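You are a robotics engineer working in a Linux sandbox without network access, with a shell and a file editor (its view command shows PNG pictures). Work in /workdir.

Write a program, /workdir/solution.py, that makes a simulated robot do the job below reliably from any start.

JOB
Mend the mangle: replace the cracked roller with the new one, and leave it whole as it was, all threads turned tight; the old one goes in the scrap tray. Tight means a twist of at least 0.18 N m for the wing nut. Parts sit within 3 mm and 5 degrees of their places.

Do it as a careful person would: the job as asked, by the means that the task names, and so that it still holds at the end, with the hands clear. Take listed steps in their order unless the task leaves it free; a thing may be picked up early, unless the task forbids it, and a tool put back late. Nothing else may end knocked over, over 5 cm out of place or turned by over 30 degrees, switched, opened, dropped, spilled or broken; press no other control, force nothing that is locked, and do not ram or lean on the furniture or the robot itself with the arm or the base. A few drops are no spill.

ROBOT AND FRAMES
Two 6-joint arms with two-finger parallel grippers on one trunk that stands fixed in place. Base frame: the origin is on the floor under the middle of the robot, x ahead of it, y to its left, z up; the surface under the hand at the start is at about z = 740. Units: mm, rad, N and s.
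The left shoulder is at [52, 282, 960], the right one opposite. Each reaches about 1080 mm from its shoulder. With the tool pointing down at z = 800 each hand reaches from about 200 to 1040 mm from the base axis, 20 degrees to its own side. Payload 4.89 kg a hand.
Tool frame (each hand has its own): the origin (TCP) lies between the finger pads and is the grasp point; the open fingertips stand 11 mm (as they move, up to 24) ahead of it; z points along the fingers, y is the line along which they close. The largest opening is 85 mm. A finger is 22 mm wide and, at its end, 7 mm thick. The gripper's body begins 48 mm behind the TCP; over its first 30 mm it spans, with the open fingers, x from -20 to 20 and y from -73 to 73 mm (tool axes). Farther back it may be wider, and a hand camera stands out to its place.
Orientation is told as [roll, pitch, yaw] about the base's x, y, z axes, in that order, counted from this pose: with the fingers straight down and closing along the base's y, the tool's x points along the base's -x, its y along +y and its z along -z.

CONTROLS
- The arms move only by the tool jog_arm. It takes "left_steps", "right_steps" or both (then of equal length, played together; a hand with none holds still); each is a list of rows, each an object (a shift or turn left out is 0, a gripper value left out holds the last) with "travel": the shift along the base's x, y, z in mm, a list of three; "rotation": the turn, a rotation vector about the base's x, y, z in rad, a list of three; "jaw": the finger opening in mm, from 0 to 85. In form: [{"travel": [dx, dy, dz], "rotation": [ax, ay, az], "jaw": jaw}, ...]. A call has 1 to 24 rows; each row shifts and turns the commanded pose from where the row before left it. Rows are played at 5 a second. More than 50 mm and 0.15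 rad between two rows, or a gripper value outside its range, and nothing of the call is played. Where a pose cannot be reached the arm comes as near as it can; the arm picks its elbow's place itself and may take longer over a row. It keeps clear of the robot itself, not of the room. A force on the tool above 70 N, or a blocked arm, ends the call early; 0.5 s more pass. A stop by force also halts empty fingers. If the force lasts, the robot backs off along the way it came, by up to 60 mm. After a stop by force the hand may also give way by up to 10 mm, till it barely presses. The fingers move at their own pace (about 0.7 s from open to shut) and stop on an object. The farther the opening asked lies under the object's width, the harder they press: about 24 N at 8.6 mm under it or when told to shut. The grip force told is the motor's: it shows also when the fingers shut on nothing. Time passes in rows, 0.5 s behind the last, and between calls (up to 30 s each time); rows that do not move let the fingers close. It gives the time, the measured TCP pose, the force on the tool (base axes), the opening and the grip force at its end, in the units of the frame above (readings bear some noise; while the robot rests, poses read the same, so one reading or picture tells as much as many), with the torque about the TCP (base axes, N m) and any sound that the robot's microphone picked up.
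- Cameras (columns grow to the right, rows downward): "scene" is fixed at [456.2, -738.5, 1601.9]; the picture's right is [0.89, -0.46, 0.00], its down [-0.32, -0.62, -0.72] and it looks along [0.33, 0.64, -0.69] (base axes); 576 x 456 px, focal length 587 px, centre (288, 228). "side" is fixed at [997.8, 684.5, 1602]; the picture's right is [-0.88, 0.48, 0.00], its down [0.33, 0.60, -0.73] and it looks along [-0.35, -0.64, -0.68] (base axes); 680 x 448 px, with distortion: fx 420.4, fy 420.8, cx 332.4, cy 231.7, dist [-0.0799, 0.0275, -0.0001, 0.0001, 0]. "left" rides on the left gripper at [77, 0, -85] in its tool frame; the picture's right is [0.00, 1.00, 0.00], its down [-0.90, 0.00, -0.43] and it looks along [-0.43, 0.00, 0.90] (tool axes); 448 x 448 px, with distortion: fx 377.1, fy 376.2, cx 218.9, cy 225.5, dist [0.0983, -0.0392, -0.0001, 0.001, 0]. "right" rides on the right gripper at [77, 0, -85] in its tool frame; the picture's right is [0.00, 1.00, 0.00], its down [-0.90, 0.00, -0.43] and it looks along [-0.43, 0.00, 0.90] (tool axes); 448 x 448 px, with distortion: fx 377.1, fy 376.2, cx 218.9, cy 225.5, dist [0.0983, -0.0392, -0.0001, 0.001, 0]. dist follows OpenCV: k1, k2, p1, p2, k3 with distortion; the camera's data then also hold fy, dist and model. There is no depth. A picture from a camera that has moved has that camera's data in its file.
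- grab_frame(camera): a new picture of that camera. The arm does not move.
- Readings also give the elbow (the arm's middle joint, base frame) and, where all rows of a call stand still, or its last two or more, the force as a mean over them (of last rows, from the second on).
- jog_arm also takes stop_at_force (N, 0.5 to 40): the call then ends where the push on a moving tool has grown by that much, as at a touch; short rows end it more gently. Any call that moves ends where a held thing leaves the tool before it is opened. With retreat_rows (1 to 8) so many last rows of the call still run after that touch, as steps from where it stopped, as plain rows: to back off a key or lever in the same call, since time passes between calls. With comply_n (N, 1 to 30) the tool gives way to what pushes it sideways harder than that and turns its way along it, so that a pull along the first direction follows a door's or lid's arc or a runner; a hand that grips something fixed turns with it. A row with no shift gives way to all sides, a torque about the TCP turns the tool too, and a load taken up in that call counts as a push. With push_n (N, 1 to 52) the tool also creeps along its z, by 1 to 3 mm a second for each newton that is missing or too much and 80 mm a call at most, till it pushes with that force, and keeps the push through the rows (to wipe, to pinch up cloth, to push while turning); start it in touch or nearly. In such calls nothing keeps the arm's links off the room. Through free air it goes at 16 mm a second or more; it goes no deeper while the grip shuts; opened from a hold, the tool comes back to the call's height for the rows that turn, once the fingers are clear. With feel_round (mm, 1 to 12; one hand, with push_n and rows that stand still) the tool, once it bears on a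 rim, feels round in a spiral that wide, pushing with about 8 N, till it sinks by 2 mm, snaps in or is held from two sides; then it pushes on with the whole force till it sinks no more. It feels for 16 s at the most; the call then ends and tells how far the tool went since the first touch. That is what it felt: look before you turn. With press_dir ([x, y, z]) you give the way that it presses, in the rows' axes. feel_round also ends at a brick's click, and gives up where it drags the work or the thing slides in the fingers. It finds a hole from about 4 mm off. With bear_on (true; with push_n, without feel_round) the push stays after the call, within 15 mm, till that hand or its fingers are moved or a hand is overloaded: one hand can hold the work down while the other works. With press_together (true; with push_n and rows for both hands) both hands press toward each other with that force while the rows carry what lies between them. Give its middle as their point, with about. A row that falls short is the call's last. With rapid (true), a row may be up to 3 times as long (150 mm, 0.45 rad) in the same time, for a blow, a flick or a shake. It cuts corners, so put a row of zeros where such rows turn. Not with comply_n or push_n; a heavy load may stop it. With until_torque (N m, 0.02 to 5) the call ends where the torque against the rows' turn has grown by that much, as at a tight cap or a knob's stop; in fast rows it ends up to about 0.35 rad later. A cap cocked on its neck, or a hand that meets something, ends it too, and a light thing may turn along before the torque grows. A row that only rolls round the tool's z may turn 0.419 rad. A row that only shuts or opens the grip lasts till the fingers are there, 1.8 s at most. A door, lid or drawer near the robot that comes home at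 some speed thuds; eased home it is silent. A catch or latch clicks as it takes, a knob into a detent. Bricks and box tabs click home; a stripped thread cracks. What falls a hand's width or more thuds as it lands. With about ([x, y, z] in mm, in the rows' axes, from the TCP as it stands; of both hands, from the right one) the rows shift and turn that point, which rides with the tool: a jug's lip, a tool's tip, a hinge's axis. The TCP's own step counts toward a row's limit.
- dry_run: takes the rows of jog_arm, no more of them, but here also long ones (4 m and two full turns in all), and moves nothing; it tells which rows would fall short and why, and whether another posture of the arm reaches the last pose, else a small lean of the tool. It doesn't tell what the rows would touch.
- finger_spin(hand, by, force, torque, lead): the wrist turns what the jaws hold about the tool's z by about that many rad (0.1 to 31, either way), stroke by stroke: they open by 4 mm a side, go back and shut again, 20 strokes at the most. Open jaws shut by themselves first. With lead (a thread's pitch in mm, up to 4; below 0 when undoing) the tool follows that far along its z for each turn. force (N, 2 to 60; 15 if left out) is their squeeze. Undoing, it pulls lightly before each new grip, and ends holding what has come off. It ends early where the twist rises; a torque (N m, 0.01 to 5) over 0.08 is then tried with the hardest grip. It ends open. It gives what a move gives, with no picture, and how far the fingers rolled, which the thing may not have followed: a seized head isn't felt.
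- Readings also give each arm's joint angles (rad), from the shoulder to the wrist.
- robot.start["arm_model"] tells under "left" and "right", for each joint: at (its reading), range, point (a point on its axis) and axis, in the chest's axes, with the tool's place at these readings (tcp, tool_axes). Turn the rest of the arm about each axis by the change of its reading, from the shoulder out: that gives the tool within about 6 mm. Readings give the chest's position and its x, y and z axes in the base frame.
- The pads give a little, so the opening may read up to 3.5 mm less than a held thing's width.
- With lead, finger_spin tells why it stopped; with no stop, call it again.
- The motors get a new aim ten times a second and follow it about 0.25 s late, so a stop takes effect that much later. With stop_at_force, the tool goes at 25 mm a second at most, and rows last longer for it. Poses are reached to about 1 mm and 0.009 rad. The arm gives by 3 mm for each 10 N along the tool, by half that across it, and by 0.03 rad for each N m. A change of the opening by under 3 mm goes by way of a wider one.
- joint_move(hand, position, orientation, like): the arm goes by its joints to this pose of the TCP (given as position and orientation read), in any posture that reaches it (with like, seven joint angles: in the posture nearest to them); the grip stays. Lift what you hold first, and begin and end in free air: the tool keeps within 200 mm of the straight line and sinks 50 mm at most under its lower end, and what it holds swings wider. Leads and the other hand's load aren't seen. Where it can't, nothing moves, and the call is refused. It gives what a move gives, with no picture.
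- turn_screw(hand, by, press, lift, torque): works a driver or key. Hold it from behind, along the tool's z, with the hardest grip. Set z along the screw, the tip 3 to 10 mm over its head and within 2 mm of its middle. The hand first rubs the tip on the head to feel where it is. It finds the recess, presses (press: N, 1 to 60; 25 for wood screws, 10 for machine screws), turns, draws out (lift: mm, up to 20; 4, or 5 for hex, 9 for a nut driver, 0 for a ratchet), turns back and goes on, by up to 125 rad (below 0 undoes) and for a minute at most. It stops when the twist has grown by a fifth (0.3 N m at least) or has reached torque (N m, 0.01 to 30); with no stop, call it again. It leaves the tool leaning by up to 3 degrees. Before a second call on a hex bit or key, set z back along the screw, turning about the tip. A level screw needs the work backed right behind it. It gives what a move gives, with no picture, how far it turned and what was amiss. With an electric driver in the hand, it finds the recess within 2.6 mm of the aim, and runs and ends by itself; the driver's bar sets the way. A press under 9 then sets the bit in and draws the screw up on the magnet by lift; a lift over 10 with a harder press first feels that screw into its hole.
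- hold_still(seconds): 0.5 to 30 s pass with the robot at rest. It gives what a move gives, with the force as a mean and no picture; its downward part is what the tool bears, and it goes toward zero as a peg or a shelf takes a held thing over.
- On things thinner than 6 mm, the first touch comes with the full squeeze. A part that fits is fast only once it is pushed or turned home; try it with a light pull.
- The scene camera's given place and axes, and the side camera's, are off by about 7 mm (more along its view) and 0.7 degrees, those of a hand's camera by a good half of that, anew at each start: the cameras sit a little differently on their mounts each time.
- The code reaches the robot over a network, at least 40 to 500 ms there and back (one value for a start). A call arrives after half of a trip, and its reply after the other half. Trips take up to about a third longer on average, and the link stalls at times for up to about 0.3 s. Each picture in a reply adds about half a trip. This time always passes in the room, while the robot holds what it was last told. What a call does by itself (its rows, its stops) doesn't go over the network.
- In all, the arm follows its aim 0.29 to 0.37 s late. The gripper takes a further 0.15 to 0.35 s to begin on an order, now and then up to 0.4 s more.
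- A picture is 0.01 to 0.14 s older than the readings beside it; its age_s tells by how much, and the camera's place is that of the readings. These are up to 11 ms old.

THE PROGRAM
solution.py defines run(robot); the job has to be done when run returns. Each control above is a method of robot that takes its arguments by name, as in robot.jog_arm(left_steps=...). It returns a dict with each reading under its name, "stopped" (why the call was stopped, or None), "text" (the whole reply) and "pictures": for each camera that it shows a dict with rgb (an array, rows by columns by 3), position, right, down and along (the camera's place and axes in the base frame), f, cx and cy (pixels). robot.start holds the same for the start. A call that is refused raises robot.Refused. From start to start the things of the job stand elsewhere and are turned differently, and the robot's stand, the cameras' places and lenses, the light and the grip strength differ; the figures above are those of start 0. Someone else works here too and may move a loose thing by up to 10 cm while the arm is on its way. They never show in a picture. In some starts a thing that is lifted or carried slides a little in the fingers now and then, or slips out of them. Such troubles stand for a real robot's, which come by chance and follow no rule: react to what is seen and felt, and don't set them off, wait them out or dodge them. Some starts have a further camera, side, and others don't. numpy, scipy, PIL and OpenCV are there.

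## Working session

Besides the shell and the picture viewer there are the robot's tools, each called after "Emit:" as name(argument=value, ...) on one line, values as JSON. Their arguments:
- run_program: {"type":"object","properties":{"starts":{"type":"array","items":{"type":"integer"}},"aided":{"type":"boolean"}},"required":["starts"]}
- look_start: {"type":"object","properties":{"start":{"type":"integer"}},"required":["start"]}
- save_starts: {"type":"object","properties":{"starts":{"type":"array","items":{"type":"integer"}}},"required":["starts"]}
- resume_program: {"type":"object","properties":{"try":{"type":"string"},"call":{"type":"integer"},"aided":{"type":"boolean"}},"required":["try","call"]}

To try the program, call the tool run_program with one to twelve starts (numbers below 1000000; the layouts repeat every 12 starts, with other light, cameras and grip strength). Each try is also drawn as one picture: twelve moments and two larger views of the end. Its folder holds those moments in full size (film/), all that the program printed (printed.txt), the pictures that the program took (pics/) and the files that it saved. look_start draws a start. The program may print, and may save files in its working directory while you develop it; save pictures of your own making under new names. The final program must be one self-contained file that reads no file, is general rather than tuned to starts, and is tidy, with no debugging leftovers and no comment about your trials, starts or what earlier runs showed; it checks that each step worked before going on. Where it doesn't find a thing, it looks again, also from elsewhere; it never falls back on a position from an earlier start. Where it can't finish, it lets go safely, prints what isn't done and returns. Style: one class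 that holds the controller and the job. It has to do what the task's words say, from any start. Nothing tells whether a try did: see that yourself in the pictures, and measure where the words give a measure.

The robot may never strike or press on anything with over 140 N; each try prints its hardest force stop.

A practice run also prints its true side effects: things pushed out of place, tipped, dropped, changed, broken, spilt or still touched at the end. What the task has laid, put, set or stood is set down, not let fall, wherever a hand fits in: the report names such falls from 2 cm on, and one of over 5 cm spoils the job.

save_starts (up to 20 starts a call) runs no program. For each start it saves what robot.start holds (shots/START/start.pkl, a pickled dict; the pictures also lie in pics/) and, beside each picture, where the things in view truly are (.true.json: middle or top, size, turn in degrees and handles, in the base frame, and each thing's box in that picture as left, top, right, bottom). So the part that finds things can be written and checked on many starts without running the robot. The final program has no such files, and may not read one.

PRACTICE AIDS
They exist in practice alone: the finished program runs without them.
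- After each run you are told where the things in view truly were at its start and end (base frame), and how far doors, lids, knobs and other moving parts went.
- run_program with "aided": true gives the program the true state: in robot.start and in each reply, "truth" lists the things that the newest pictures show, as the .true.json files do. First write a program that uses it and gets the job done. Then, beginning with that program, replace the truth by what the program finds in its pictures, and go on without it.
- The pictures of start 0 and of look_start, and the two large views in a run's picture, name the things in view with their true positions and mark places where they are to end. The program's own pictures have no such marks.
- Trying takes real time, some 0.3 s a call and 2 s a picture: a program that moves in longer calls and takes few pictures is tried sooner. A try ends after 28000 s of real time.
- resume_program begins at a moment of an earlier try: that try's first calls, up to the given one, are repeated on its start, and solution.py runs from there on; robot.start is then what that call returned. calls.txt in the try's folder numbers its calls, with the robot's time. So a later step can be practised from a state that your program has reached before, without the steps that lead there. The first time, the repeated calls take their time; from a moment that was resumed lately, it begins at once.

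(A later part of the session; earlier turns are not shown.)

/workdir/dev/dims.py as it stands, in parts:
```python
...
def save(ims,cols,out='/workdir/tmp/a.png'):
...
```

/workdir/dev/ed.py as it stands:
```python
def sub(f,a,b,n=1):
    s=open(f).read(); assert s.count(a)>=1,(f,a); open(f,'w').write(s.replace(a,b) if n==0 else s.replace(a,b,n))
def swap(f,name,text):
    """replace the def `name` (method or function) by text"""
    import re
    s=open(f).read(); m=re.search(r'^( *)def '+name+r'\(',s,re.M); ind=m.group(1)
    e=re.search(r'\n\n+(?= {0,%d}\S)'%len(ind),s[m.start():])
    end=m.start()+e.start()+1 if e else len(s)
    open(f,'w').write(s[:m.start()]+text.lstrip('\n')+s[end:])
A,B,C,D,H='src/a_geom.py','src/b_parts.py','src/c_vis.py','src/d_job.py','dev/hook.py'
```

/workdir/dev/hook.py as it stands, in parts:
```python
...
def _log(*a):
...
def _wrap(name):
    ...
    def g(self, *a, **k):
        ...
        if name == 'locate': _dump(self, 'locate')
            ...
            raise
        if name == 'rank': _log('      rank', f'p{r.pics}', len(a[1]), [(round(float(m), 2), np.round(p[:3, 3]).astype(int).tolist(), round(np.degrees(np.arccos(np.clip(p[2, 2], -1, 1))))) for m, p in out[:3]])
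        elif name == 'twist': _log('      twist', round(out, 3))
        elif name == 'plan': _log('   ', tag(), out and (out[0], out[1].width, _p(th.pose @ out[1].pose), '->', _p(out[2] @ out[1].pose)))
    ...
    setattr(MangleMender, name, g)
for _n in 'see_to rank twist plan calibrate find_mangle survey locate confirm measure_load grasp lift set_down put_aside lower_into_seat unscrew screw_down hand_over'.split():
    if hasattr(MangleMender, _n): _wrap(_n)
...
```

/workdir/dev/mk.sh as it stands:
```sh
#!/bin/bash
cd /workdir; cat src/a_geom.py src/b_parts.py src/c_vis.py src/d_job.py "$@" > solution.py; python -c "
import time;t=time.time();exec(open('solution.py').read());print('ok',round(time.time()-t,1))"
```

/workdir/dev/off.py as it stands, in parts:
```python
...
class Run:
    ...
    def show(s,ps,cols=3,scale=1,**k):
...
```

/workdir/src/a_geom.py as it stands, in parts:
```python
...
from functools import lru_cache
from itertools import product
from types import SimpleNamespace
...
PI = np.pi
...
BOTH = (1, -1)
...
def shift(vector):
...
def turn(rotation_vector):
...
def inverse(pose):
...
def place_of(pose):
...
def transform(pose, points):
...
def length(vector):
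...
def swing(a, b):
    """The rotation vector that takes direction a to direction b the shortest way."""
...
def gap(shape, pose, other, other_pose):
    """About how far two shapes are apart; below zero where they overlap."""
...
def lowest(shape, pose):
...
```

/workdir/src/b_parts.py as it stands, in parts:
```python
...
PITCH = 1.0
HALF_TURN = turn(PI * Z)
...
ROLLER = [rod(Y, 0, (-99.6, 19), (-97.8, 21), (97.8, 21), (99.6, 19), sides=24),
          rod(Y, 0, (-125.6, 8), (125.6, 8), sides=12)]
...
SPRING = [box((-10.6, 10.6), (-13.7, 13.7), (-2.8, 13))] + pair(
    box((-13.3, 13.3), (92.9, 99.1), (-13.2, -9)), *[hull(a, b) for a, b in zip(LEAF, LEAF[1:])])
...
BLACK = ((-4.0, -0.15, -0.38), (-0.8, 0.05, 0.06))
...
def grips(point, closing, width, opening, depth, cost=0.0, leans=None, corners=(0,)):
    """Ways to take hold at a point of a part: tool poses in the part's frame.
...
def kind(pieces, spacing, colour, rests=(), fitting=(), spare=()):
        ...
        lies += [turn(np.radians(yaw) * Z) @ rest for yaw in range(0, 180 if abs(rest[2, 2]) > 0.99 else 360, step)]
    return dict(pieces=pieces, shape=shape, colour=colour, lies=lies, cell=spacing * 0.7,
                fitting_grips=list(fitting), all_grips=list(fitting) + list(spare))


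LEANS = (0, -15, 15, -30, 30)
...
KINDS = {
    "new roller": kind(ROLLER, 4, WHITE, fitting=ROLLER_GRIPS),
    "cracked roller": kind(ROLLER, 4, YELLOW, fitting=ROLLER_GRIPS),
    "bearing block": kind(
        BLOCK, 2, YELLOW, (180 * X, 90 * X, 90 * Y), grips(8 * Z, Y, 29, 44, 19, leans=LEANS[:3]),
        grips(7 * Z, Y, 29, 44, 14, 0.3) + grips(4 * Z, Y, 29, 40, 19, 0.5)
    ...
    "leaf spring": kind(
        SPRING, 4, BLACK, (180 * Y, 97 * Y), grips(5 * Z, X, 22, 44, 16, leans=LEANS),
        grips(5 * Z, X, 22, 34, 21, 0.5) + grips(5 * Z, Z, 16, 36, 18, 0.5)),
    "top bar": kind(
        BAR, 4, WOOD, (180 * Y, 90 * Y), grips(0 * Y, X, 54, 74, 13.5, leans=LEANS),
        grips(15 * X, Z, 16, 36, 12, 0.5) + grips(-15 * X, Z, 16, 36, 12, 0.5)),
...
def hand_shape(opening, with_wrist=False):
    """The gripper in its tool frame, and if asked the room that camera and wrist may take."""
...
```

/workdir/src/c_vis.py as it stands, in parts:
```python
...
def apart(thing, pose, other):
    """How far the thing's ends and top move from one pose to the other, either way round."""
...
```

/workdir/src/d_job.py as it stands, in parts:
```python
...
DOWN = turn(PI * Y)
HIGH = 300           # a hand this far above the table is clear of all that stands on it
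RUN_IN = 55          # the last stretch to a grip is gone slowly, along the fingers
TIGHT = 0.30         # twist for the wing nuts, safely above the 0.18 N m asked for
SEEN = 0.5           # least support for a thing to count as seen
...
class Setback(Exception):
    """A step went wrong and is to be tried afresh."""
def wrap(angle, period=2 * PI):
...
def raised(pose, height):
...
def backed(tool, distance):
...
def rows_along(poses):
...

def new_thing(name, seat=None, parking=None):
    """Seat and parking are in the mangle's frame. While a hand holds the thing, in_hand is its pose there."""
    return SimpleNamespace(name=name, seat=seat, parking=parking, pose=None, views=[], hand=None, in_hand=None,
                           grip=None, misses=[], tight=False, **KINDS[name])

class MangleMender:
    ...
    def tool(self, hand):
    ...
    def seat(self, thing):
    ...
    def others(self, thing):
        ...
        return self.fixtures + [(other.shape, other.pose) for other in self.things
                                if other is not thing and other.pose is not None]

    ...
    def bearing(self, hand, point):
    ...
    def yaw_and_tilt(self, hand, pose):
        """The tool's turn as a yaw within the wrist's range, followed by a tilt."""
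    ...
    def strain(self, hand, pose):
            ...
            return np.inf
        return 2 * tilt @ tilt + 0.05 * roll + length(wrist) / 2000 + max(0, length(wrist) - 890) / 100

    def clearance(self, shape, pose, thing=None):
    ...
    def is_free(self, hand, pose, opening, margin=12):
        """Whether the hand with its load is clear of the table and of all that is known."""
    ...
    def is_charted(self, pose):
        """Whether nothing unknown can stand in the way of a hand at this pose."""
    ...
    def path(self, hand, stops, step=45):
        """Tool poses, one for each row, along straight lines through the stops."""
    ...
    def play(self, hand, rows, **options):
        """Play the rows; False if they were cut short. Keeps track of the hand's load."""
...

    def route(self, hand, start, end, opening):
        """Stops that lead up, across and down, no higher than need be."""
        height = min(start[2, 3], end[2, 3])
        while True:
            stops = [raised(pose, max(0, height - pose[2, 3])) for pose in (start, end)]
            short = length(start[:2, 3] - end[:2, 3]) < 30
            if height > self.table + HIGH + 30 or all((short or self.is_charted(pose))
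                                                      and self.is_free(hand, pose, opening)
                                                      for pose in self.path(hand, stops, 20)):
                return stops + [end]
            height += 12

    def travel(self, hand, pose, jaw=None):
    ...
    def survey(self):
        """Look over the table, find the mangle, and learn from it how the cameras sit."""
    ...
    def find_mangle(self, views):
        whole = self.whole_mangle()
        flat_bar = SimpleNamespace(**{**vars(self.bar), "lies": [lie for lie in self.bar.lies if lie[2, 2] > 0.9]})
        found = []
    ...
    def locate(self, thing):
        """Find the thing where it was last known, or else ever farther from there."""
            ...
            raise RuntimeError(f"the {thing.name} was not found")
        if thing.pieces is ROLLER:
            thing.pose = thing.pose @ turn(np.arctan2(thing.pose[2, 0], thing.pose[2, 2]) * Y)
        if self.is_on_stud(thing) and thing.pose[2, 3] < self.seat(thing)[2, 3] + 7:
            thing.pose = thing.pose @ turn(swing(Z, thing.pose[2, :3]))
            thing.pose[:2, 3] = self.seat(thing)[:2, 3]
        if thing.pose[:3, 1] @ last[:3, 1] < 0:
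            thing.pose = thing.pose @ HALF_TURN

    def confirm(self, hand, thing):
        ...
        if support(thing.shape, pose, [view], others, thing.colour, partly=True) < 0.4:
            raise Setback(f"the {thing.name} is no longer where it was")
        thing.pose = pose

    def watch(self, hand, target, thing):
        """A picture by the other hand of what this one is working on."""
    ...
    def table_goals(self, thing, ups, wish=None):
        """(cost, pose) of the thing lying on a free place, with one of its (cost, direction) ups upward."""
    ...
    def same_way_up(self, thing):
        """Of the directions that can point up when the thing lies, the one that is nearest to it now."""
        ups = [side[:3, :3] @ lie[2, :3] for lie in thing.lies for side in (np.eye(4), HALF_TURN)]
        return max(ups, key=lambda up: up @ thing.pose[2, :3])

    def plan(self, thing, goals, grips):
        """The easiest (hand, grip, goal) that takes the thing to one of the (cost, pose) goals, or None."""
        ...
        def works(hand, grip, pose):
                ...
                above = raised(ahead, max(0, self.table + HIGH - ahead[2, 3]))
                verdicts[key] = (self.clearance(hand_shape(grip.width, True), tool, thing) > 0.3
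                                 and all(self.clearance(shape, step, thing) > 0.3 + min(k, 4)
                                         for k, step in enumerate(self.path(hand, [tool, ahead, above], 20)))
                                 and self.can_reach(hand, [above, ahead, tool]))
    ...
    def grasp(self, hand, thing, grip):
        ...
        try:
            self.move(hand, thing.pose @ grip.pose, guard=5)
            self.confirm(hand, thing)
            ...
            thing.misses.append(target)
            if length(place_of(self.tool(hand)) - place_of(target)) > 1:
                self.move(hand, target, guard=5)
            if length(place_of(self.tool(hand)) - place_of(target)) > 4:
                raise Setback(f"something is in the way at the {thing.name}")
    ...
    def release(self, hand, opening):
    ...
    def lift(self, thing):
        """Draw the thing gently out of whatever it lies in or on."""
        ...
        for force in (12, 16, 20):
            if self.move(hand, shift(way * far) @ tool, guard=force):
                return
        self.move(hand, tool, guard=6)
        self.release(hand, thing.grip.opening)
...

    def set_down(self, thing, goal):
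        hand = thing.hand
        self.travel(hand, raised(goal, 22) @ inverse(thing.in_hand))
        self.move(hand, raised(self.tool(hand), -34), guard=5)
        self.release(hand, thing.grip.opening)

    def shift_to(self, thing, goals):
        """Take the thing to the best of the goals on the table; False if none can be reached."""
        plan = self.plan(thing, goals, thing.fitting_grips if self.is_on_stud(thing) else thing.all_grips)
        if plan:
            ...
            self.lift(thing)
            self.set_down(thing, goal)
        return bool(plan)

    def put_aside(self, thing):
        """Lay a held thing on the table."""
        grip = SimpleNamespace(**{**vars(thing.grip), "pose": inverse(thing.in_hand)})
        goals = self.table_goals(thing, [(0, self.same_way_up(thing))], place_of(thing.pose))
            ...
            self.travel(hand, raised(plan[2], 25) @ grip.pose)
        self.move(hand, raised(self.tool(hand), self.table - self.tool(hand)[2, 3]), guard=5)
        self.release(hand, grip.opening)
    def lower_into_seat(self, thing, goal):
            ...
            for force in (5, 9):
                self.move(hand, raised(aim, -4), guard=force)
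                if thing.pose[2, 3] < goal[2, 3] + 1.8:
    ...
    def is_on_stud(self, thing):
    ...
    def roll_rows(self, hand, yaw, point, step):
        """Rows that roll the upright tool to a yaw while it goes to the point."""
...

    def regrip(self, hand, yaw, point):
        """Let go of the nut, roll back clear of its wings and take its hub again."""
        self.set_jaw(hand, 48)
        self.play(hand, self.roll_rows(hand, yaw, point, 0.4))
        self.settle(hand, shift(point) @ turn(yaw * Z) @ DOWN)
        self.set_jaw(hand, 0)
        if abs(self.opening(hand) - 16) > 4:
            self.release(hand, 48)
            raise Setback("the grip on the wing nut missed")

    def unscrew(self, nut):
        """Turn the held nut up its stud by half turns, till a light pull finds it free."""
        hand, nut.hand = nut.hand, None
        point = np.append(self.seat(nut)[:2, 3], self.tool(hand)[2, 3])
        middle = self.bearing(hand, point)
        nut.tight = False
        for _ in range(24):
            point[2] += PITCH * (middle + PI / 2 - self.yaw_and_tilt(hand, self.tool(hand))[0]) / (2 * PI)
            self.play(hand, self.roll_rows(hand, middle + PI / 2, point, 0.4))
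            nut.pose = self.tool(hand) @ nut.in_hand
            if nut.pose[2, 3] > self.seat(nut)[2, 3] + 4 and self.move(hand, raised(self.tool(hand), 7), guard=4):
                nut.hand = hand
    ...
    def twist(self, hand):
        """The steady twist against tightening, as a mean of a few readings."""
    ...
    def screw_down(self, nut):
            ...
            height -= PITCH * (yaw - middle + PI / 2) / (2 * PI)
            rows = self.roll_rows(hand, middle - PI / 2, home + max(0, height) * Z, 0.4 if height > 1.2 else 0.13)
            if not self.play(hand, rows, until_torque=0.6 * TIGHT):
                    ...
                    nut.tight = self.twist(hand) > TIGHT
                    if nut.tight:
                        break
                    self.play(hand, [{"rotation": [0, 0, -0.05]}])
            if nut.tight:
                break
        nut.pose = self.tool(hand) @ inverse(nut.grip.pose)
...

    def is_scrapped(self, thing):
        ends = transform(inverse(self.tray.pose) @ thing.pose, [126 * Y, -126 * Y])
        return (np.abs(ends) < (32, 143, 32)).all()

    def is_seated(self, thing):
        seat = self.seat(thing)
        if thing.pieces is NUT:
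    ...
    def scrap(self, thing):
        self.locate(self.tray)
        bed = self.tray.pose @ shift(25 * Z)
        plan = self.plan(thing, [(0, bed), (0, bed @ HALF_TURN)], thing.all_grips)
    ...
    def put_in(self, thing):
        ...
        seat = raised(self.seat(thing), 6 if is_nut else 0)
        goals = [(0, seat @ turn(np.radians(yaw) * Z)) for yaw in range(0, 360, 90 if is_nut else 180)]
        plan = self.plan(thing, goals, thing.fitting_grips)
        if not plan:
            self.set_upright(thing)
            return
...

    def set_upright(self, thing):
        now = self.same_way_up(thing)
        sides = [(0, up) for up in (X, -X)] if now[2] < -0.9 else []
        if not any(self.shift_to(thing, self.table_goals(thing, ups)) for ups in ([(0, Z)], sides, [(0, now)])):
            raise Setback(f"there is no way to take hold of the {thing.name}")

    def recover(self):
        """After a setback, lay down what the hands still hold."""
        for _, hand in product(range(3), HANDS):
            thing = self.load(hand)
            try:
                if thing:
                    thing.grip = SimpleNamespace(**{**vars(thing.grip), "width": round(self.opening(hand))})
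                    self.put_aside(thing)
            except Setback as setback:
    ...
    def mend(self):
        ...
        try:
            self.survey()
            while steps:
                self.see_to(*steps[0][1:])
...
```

```bash
cd /workdir; python - <<'E'
exec(open('dev/ed.py').read())
sub(B,"grips(0 * Y, X, 54, 74, 13.5, leans=LEANS)","grips(0 * Y, X, 54, 74, 15, leans=LEANS)")
sub(B,'''        SPRING, 4, BLACK, (180 * Y, 97 * Y), grips(5 * Z, X, 22, 44, 16, leans=LEANS),
        grips(5 * Z, X, 22, 34, 21, 0.5) + grips(5 * Z, Z, 16, 36, 18, 0.5)),''',
'''        SPRING, 4, BLACK, (180 * Y, 98 * Y), grips(5 * Z, X, 22, 44, 16, leans=LEANS),
        grips(5 * Z, X, 22, 34, 21, 0.5) + grips(5 * Z, Z, 16, 36, 18, 0.5)
        + [grip for side in BOTH for z, depth in ((13, 16.7), (-2.8, 19.4))
           for grip in grips((10.6 * side, 0, z), Y, 27, 40, depth, 0.8)]),''')
sub(D,'''        return 2 * tilt @ tilt + 0.05 * roll + length(wrist) / 2000 + max(0, length(wrist) - 890) / 100
''','''        return 2 * tilt @ tilt + 0.05 * roll + (length(wrist) / 1050) ** 4 + max(0, length(wrist) - 890) / 100
''')
swap(D,'move','''
    def move(self, hand, *stops, step=45, jaw=None):
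        """Go through the stops in free air."""
        rows = rows_along(self.path(hand, [self.tool(hand), *stops], step)) + [{}]
        if jaw is not None:
            rows[0]["jaw"] = jaw
        if not self.play(hand, rows) or length(place_of(self.tool(hand)) - place_of(stops[-1])) > 10:
            raise Setback(f"the {hand} arm was held up")

    def creep(self, hand, pose, force, step=3):
        """Go slowly to the pose; False if a touch of that force stopped the hand on the way."""
        rows = rows_along(self.path(hand, [self.tool(hand), pose], step))
        return self.play(hand, rows, stop_at_force=force)
''')
swap(D,'route','''
    def route(self, hand, start, end, opening):
        """Stops that lead up, across and down, no higher than need be."""
        short = length(start[:2, 3] - end[:2, 3]) < 30
        for height in self.table + np.arange(0 if short else LOW, HIGH + 40, 12):
            stops = [raised(pose, max(0, height - pose[2, 3])) for pose in (start, end)]
            if height > min(start[2, 3], end[2, 3]) - 12 and all(
                    (short or self.is_charted(pose)) and self.is_free(hand, pose, opening)
                    for pose in self.path(hand, stops, 20)):
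                break
        return stops + [end]
''')
sub(D,'''HIGH = 300           # a hand this far above the table is clear of all that stands on it
''','''LOW = 108            # a hand this far above the table carries its load clear of loose parts
HIGH = 300           # and this far, clear of all that stands on the table
''')
sub(D,'''        if thing.pieces is ROLLER:
            thing.pose = thing.pose @ turn(np.arctan2(thing.pose[2, 0], thing.pose[2, 2]) * Y)
        if self.is_on_stud(thing) and thing.pose[2, 3] < self.seat(thing)[2, 3] + 7:
            thing.pose = thing.pose @ turn(swing(Z, thing.pose[2, :3]))
            thing.pose[:2, 3] = self.seat(thing)[:2, 3]
        if thing.pose[:3, 1] @ last[:3, 1] < 0:
            thing.pose = thing.pose @ HALF_TURN
''','''        self.true_up(thing)
        if thing.pose[:3, 1] @ last[:3, 1] < 0:
            thing.pose = thing.pose @ HALF_TURN

    def true_up(self, thing):
        """Make a seen pose exact where the table or a stud dictates it."""
        if thing.pieces is ROLLER:
            thing.pose = thing.pose @ turn(np.arctan2(thing.pose[2, 0], thing.pose[2, 2]) * Y)
        level = thing.pose @ turn(swing(self.same_way_up(thing), thing.pose[2, :3]))
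        lying = raised(level, self.table - lowest(thing.shape, level))
        if apart(thing, thing.pose, lying) < 4:
            thing.pose = lying
        elif self.is_on_stud(thing) and thing.pose[2, 3] < self.seat(thing)[2, 3] + 7:
            thing.pose = shift((place_of(self.seat(thing)) - place_of(level)) * (1, 1, 0)) @ level
''')
sub(D,'''is no longer where it was")
        thing.pose = pose
''','''is no longer where it was")
        thing.pose = pose
        self.true_up(thing)
''')
sub(B,'''    return dict(pieces=pieces, shape=shape, colour=colour, lies=lies, cell=spacing * 0.7,''',
'''    ups = np.unique(np.round([lie[2, :3] * (side, side, 1) for lie in lies for side in BOTH], 6), axis=0)
    return dict(pieces=pieces, shape=shape, colour=colour, lies=lies, ups=ups, cell=spacing * 0.7,''')
sub(D,'''        ups = [side[:3, :3] @ lie[2, :3] for lie in thing.lies for side in (np.eye(4), HALF_TURN)]
        return max(ups, key=lambda up: up @ thing.pose[2, :3])''','''        return max(thing.ups, key=lambda up: up @ thing.pose[2, :3])''')
sub(D,'''                verdicts[key] = (self.clearance(hand_shape(grip.width, True), tool, thing) > 0.3
''','''                verdicts[key] = (self.clearance(hand_shape(grip.width, True), tool, thing) > 0.3
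                                 and (thing.hand or gap(hand_shape(grip.width + 6), tool, thing.shape, pose) > 0.3)
''')
sub(D,"self.move(hand, thing.pose @ grip.pose, guard=5)","self.creep(hand, backed(thing.pose @ grip.pose, 3), 5)")
sub(D,'''            if length(place_of(self.tool(hand)) - place_of(target)) > 1:
                self.move(hand, target, guard=5)
''','''            self.creep(hand, target, 5, 1.5)
''')
sub(D,"self.move(hand, shift(way * far) @ tool, guard=force)","self.creep(hand, shift(way * far) @ tool, force, 5)")
sub(D,"self.move(hand, tool, guard=6)","self.creep(hand, tool, 6)")
swap(D,'set_down','''
    def set_down(self, thing, goal):
        hand = thing.hand
        self.travel(hand, raised(goal, 22) @ inverse(thing.in_hand))
        self.creep(hand, raised(self.tool(hand), -34), 5, 2)
        if thing.pose[2, 3] > goal[2, 3] + 10:
            raise Setback(f"something is in the way under the {thing.name}")
        self.release(hand, thing.grip.opening)
''')
sub(D,"self.move(hand, raised(self.tool(hand), self.table - self.tool(hand)[2, 3]), guard=5)","self.creep(hand, raised(self.tool(hand), self.table - self.tool(hand)[2, 3]), 5, 2)")
sub(D,"self.move(hand, raised(aim, -4), guard=force)","self.creep(hand, raised(aim, -4), force)")
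swap(D,'regrip','''
    def regrip(self, hand, yaw, point):
        """Let go of the nut, roll back clear of its wings and take its hub again."""
        done = self.play(hand, [{"jaw": 48}] + self.roll_rows(hand, yaw, point, 0.4) + [{}, {"jaw": 0}])
        if not done or abs(self.opening(hand) - 16) > 4:
            self.release(hand, 48)
            raise Setback("the grip on the wing nut missed")

    def is_loose(self, hand):
        """Whether the nut in the fingers follows a light pull."""
        opening = self.opening(hand)
        return (self.creep(hand, raised(self.tool(hand), 4), 4, 2) and self.state[hand + "_wrist_force"][2] > -2
                and self.opening(hand) > opening - 1)
''')
sub(D,'''            if nut.pose[2, 3] > self.seat(nut)[2, 3] + 4 and self.move(hand, raised(self.tool(hand), 7), guard=4):''',
'''            if nut.pose[2, 3] > self.seat(nut)[2, 3] + 5 and self.is_loose(hand):''')
sub(D,'''        for _ in range(24):
            yaw = middle + 0.3 + wrap(self.yaw_and_tilt(hand, self.tool(hand))[0] - middle - 0.3, PI)
            self.regrip(hand, yaw, home + max(0, height) * Z)
            height -= PITCH * (yaw - middle + PI / 2) / (2 * PI)
''','''        point = np.append(home[:2], self.tool(hand)[2, 3])
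        self.play(hand, self.roll_rows(hand, middle + PI / 2, point, 0.4))
        for _ in range(24):
            height -= PITCH / 2
''')
sub(D,'''home + max(0, height) * Z, 0.4 if height > 1.2 else 0.13)''','''point - PITCH / 2 * Z, 0.4 if height > 1.2 else 0.13)''')
sub(D,'''            if nut.tight:
                break
        nut.pose''','''            if nut.tight:
                break
            point = home + max(PITCH / 2, height) * Z
            self.regrip(hand, middle + PI / 2, point)
        nut.pose''')
swap(D,'is_scrapped','''
    def is_scrapped(self, thing):
        self.locate(self.tray)
        ends = transform(inverse(self.tray.pose) @ thing.pose, [126 * Y, -126 * Y])
        return (np.abs(ends) < (32, 143, 32)).all()
''')
sub(D,'''        self.locate(self.tray)
        bed =''','''        bed =''')
sub(D,'''        self.set_down(thing, goal)
        self.locate(self.tray)
''','''        self.set_down(thing, goal)
''')
sub(D,'''        goals = [(0, seat @ turn(np.radians(yaw) * Z)) for yaw in range(0, 360, 90 if is_nut else 180)]
''','''        goals = ([(0, seat @ turn(quarter * PI / 2 * Z)) for quarter in range(4)] if is_nut
                 else [(0, seat), (0 if thing is self.new else 0.6, seat @ HALF_TURN)])
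''')
swap(D,'set_upright','''
    def set_upright(self, thing):
        """Lay the thing down nearer to upright, or else move it to where there is room for that."""
        now = self.same_way_up(thing)
        goals = self.table_goals(thing, [(1 - up[2], up) for up in thing.ups if up[2] > now[2] + 0.5])
        if self.shift_to(thing, goals):
            return
        stages = sorted(self.table_goals(thing, [(0, now)]), key=lambda stage: stage[0])
        useful = (stage for stage in stages
                  if not goals or self.plan(changed(thing, pose=stage[1]), goals, thing.all_grips))
        if not self.shift_to(thing, list(islice(useful, 4))):
            raise Setback(f"there is no way to take hold of the {thing.name}")
''')
sub(A,"from itertools import product","from itertools import islice, product")
sub(D,'''def new_thing(''','''def changed(record, **changes):
    return SimpleNamespace(**{**vars(record), **changes})


def new_thing(''')
sub(D,'''SimpleNamespace(**{**vars(self.bar), "lies": [lie for lie in self.bar.lies if lie[2, 2] > 0.9]})''','''changed(self.bar, lies=[lie for lie in self.bar.lies if lie[2, 2] > 0.9])''')
sub(D,'''SimpleNamespace(**{**vars(thing.grip), "pose": inverse(thing.in_hand)})''','''changed(thing.grip, pose=inverse(thing.in_hand))''')
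sub(D,'''SimpleNamespace(**{**vars(thing.grip), "width": round(self.opening(hand))})
''','''changed(thing.grip, width=round(self.opening(hand)))
                    self.lift(thing)
''')
sub(D,"if other is not thing and other.pose is not None]","if other.pose is not None and (thing is None or other.key is not thing.key)]")
sub(D,'''    return SimpleNamespace(name=name, seat=seat, parking=parking, pose=None, views=[], hand=None, in_hand=None,
                           grip=None, misses=[], tight=False, **KINDS[name])''','''    return SimpleNamespace(key=object(), name=name, seat=seat, parking=parking, pose=None, views=[], hand=None,
                           in_hand=None, grip=None, misses=[], tight=False, **KINDS[name])''')
sub(D,'''        try:
            self.survey()''','''        steps += [("check the scrap tray", self.old, self.scrap, self.is_scrapped)]
        try:
            self.survey()''')
E
grep -n "guard" src/d_job.py; sed -n '/def screw_down/,/the job/p' src/d_job.py
python - <<'E'
exec(open('/workdir/dev/off.py').read())
R=Run('016_start1')
for n in range(649,700):
    r=R.rec[n]
    if r[0]=='jog_arm': print(n,len(r[1].get('left_steps',[])),(r[2].get('stopped') or '')[:20],r[2].get('left_position'),r[2]['left_orientation'][2],r[2].get('left_opening'),r[2].get('left_wrist_force'),r[2]['left_moment'][2])
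R.show([5,6,9,10,73,94],3)
E
```

```text
    def screw_down(self, nut):
        """Turn the held nut down its stud by half turns, slowly near the end, till it is tight."""
        hand, nut.hand = nut.hand, None
        home = place_of(self.seat(nut) @ nut.grip.pose)
        middle = self.bearing(hand, home)
        height = nut.pose[2, 3] - self.seat(nut)[2, 3]
        point = np.append(home[:2], self.tool(hand)[2, 3])
        self.play(hand, self.roll_rows(hand, middle + PI / 2, point, 0.4))
        for _ in range(24):
            height -= PITCH / 2
            rows = self.roll_rows(hand, middle - PI / 2, point - PITCH / 2 * Z, 0.4 if height > 1.2 else 0.13)
            if not self.play(hand, rows, until_torque=0.6 * TIGHT):
                for _ in range(16):
                    nut.tight = self.twist(hand) > TIGHT
                    if nut.tight:
                        break
                    self.play(hand, [{"rotation": [0, 0, -0.05]}])
            if nut.tight:
                break
            point = home + max(PITCH / 2, height) * Z
            self.regrip(hand, middle + PI / 2, point)
        nut.pose = self.tool(hand) @ inverse(nut.grip.pose)
        self.release(hand, 48)

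    # ------------------------------------------------------------ the job
649 24  [776.0, 62.5, 956.5] -1.911 16.0 [0.2, -0.9, -0.1] 0.03
650 1  [776.2, 62.3, 956.6] -2.035 16.0 [0.1, -0.8, -0.3] 0.03
651 2  [776.2, 62.2, 956.6] -2.037 47.9 [-0.2, -0.3, -0.9] -0.01
652 8  [776.0, 62.2, 956.4] 1.105 47.9 [-0.5, 0.2, 0.4] 0.01
653 2  [776.1, 62.2, 956.5] 1.105 16.5 [0.6, -0.7, -0.8] -0.02
654 24 stopped in row 16 (l [775.9, 61.9, 958.0] -0.731 14.5 [0.7, -0.6, 1.4] -0.11
658 1  [775.9, 62.0, 958.1] -0.766 14.7 [0.7, 0.6, 0.6] 0.22
662 1  [775.9, 62.0, 958.2] -0.818 14.7 [0.6, 0.0, -1.2] 0.25
666 1  [775.9, 62.0, 958.3] -0.867 14.7 [1.0, -0.1, -0.8] 0.26
670 1  [775.9, 62.0, 958.3] -0.918 14.7 [0.9, 0.2, -0.5] 0.3
674 1  [775.9, 62.0, 958.3] -0.965 14.7 [1.1, 0.2, 1.4] 0.31
678 1  [775.9, 62.0, 958.4] -1.012 14.7 [-0.2, 0.9, 4.0] 0.39
682 1  [775.9, 62.0, 958.4] -1.059 14.7 [-1.1, 0.3, 3.9] 0.44
686 1  [775.9, 62.0, 958.4] -1.108 14.7 [1.8, 0.8, 1.9] 0.42
690 1  [775.9, 62.0, 958.4] -1.157 14.7 [-0.4, -0.3, 3.6] 0.5
694 1  [775.9, 62.0, 958.4] -1.204 14.7 [0.0, 0.0, 2.4] 0.53
698 2  [775.9, 62.0, 958.4] -1.227 48.0 [-0.5, -0.3, -0.1] 0.01
699 5  [776.9, 62.5, 1013.3] -1.227 48.0 [0.0, 0.3, 0.0] 0.01
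```

View /workdir/tmp/a.png

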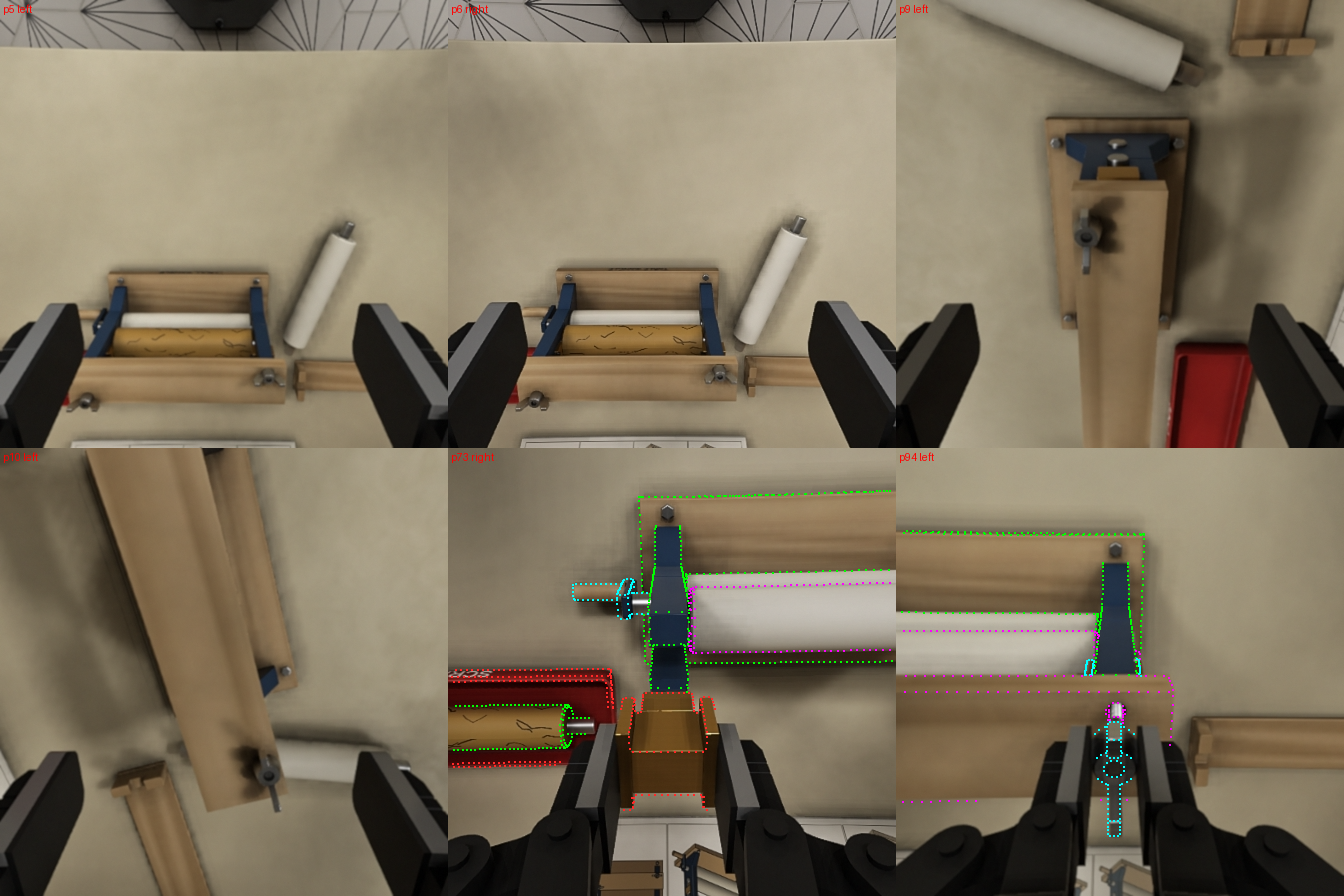

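```bash
cd /workdir; cat > dev/x_torque.py <<'E'
def _extra(job):
    def mend():
        job.survey()
        for nut, sign, n in ((job.nuts[1], 1, 36), (job.nuts[0], -1, 60)):
            job.locate(nut)
            hand, grip, goal = job.plan(nut, job.table_goals(nut, [(0, Z)]), nut.fitting_grips)
            job.grasp(hand, nut, grip); nut.hand = None
            for sg in ([sign] * n + ([-sign] * 70 if sign > 0 else [])):
                job.play(hand, [{"rotation": [0, 0, 0.05 * sg]}]); a = [job.state[hand + '_moment'][2]]; txt = job.state['text']
                for _ in range(3):
                    job.state = job.robot.hold_still(seconds=0.5); a.append(job.state[hand + '_moment'][2]); txt += job.state['text']
                _log('TQ', hand, job.state[hand + '_orientation'][2], job.opening(hand), job.state[hand + '_grip_force'], a)
                if abs(a[-1]) > (1.5 if sign < 0 else 0.4) or 'heard' in txt: break
            job.release(hand, 48); job.locate(nut)
    job.mend = mend
E
dev/mk.sh dev/hook.py dev/x_torque.py
```

```text
ok 0.7
```

Emit:
run_program(starts=[0], aided=true)

```text
start 0: the program ran to its end; ended at 927 s after 717 calls; force stops 0; side effects: none; picture: runs/017_start0/film.png
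truly, at the start (base frame, mm): new roller middle [727.0, 363.0, 765.0], turned 6.0 degrees; bearing block middle [744.0, 112.0, 870.0], turned -90.0 degrees; bearing block middle [744.0, -112.0, 870.0], turned -90.0 degrees; leaf spring middle [744.0, 0.0, 902.0], turned -90.0 degrees; top bar middle [744.0, 0.0, 923.0], turned -90.0 degrees; wing nut middle [726.0, 112.0, 942.0], turned -90.0 degrees; wing nut middle [762.0, -112.0, 942.0], turned -90.0 degrees; cracked roller middle [744.0, 0.0, 843.0], turned -90.0 degrees; scrap top [874.0, -310.0, 744.0], turned -90.0 degrees
truly, at the end (base frame, mm): new roller middle [727.0, 363.0, 765.0], turned 6.0 degrees; bearing block middle [744.0, 112.0, 870.0], turned -90.0 degrees; bearing block middle [744.0, -112.0, 870.0], turned -90.0 degrees; leaf spring middle [744.0, 0.0, 902.0], turned -90.0 degrees; top bar middle [744.0, 0.0, 923.0], turned -90.0 degrees; wing nut middle [726.0, 112.0, 942.0], turned -164.0 degrees; wing nut middle [762.0, -112.0, 942.0], turned -143.0 degrees; cracked roller middle [744.0, 0.0, 843.0], turned -90.0 degrees; scrap top [874.0, -310.0, 744.0], turned -90.0 degrees; mangle crank middle [744.0, -9.0, 798.0], turned to 0.0 degrees (shut 0.0, open 360.0); roller rest middle [829.0, 356.0, 757.0], turned -62.0 degrees; leaflet middle [1067.0, -61.0, 873.0], turned -94.0 degrees
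truly, parts that move: mangle crank turns from 0 (shut) to 360 (open) degrees: 0 at the start, 0 to 0 on the way, 0 at the end
CRASH
```

```bash
cd /workdir; grep "locate\|heard\|Trace\|Error" runs/017_start0/log.txt | cut -c1-200; python - <<'E'
import re,numpy as np
from PIL import Image,ImageDraw
im=Image.new('RGB',(1200,500),'white');d=ImageDraw.Draw(im)
for k,h in enumerate(('right','left')):
    L=[[float(x) for x in re.findall(r'-?\d+\.?\d*',l)] for l in open('runs/017_start0/log.txt') if l.startswith('TQ '+h)]
    L=np.array(L); L[:,0]=np.unwrap(L[:,0]); x=lambda a:20+k*600+(a-L[:,0].min())*170; y=lambda t:350-t*250
    for t in np.arange(-.5,1.4,.1): d.line([k*600,y(t),k*600+590,y(t)],fill=(220,220,220)); d.text((k*600,y(t)),f'{t:.1f}',fill='black')
    for a in np.arange(-4,4,.5):
        if L[:,0].min()<=a<=L[:,0].max(): d.text((x(a),485),f'{a:.1f}',fill='black')
    for c,col in ((3,'red'),(4,'green'),(6,'blue')): d.line([(x(a),y(t)) for a,t in zip(L[:,0],L[:,c])],fill=col)
    d.line([(x(a),y(t/20)) for a,t in zip(L[:,0],L[:,1])],fill='orange'); print(L[0],L[-1])
im.save('tmp/a.png')
E
```

```text
    92s c45 p13 cpu29 locate wing nut [761.5, -112.4, 942.0] yaw90.2 tilt0.0 err [-0.5, -0.4, -0.0] true yaw-90.0 tilt0 sup 0.77
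    605s c460 p17 cpu33 locate wing nut [761.5, -112.4, 942.5] yaw37.0 tilt0.0 err [-0.5, -0.4, 0.5] true yaw-143.0 tilt0 sup 0.45
    613s c464 p18 cpu34 locate wing nut [725.7, 111.6, 941.8] yaw90.5 tilt0.0 err [-0.3, -0.4, -0.2] true yaw-90.0 tilt0 sup 0.74
Traceback (most recent call last):
[ 1.609e+00  1.610e+01  2.390e+01 -4.000e-02 -2.000e-02 -1.000e-02
 -5.000e-02] [ 0.166 15.5   24.2    0.75   0.52   0.41   0.42 ]
[-1.625e+00  1.630e+01  2.370e+01  7.000e-02  1.000e-02  5.000e-02
  2.000e-02] [-3.34118531 15.8        23.5         0.69        0.63        0.47
  0.5       ]
```

View /workdir/tmp/a.png

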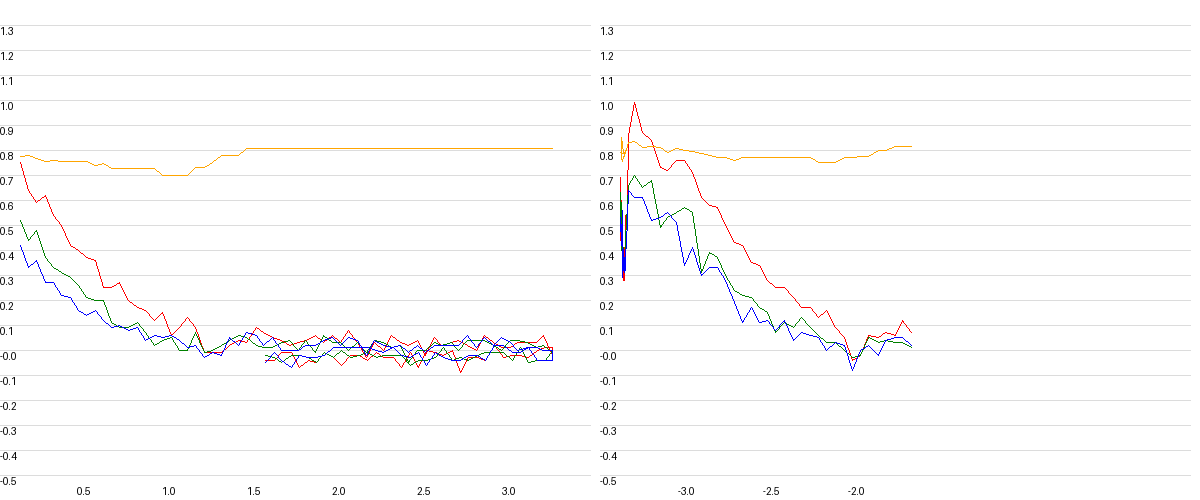

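```bash
cd /workdir; tail -14 runs/017_start0/log.txt | cut -c1-160
python - <<'E'
exec(open('dev/ed.py').read())
swap(D,'twist','''
    def tighten(self, hand):
        """Turn on in small steps; True once two steps in a row have met the full twist."""
        twists = [0]
        while self.yaw_and_tilt(hand, self.tool(hand))[0] > self.bearing(hand, place_of(self.tool(hand))) - 2.5:
            self.play(hand, [{"rotation": [0, 0, -0.05]}])
            twists.append(self.state[hand + "_moment"][2])
            if min(twists[-2:]) > TIGHT:
                return True
        return False
''')
sub(D,'''                for _ in range(16):
                    nut.tight = self.twist(hand) > TIGHT
                    if nut.tight:
                        break
                    self.play(hand, [{"rotation": [0, 0, -0.05]}])
''','''                nut.tight = self.tighten(hand)
''')
sub(D,"until_torque=0.6 * TIGHT","until_torque=0.45 * TIGHT")
sub(D,"TIGHT = 0.30 ","TIGHT = 0.40 ")
sub(H,"elif name == 'twist': _log('      twist', round(out, 3))","elif name == 'tighten': _log('      tighten', out, self.state[a[0] + '_moment'])")
sub(H,"see_to rank twist","see_to rank tighten")
E
dev/mk.sh dev/hook.py; grep -c . runs/016_start*/log.txt; grep "find_mangle\|calibrate\|survey" runs/016_start*/log.txt | cut -c1-180
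```

```text
  File "solution.py", line 1449, in run
    try: job.mend()
         ~~~~~~~~^^
  File "solution.py", line 1465, in mend
    job.release(hand, 48); job.locate(nut)
    ~~~~~~~~~~~^^^^^^^^^^
  File "solution.py", line 1105, in release
    self.move(hand, backed(self.tool(hand), RUN_IN), step=15)
    ~~~~~~~~~^^^^^^^^^^^^^^^^^^^^^^^^^^^^^^^^^^^^^^^^^^^^^^^^
  File "solution.py", line 705, in move
    raise Setback(f"the {hand} arm was held up")
<run_path>.Setback: the left arm was held up

END 927.1 717 20 34.182957357999996
ok 0.7
runs/016_start0/log.txt:296
runs/016_start1/log.txt:277
runs/016_start7/log.txt:336
runs/016_start0/log.txt:    20s c16 p4 cpu9 find_mangle  [740.1, -2.8, 732.2] yaw89.6 tilt0.3 [0.15, 0.2, 0.14, 0.3, 0.13, 0.15, 0.22, 0.19]
runs/016_start0/log.txt:    68s c42 p12 cpu11 calibrate  [743.8, -0.2, 740.0] yaw90.0 tilt0.0 [0.69, 0.81, 0.75, 0.75, 0.76, 0.85, 0.89, 0.84]
runs/016_start0/log.txt:    68s c42 p12 cpu29 survey  [743.8, -0.2, 740.0] yaw90.0 tilt0.0 [0.37, 0.43, 0.35, 0.47, 0.48, 0.42, 0.34, 0.26]
runs/016_start1/log.txt:    23s c16 p4 cpu9 find_mangle  None [0.12, 0.16, 0.13, 0.27, 0.18, 0.08, 0.4, 0.18]
runs/016_start1/log.txt:    47s c24 p6 cpu20 find_mangle  [792.4, -48.7, 743.8] yaw90.2 tilt0.2 [0.26, 0.84, 0.28, 0.09, 0.11, 0.08, 0.34, 0.27]
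runs/016_start1/log.txt:    104s c50 p14 cpu22 calibrate  [793.9, -50.1, 739.9] yaw90.0 tilt0.0 [0.71, 0.82, 0.79, 0.78, 0.78, 0.83, 0.83, 0.82]
runs/016_start1/log.txt:    104s c50 p14 cpu49 survey  [793.9, -50.1, 739.9] yaw90.0 tilt0.0 [0.1, 0.0, 0.0, 0.41, 0.29, 0.27, 0.18, 0.38]
runs/016_start7/log.txt:    23s c16 p4 cpu9 find_mangle  [596.6, 156.6, 731.9] yaw90.1 tilt0.2 [0.14, 0.18, 0.1, 0.18, 0.13, 0.11, 0.15, 0.11]
runs/016_start7/log.txt:    75s c42 p12 cpu11 calibrate  [594.0, 150.1, 739.7] yaw90.0 tilt0.0 [0.75, 0.78, 0.76, 0.82, 0.77, 0.82, 0.83, 0.8]
runs/016_start7/log.txt:    75s c42 p12 cpu31 survey  [594.0, 150.1, 739.7] yaw90.0 tilt0.0 [0.26, 0.26, 0.18, 0.26, 0.26, 0.15, 0.24, 0.1]
```

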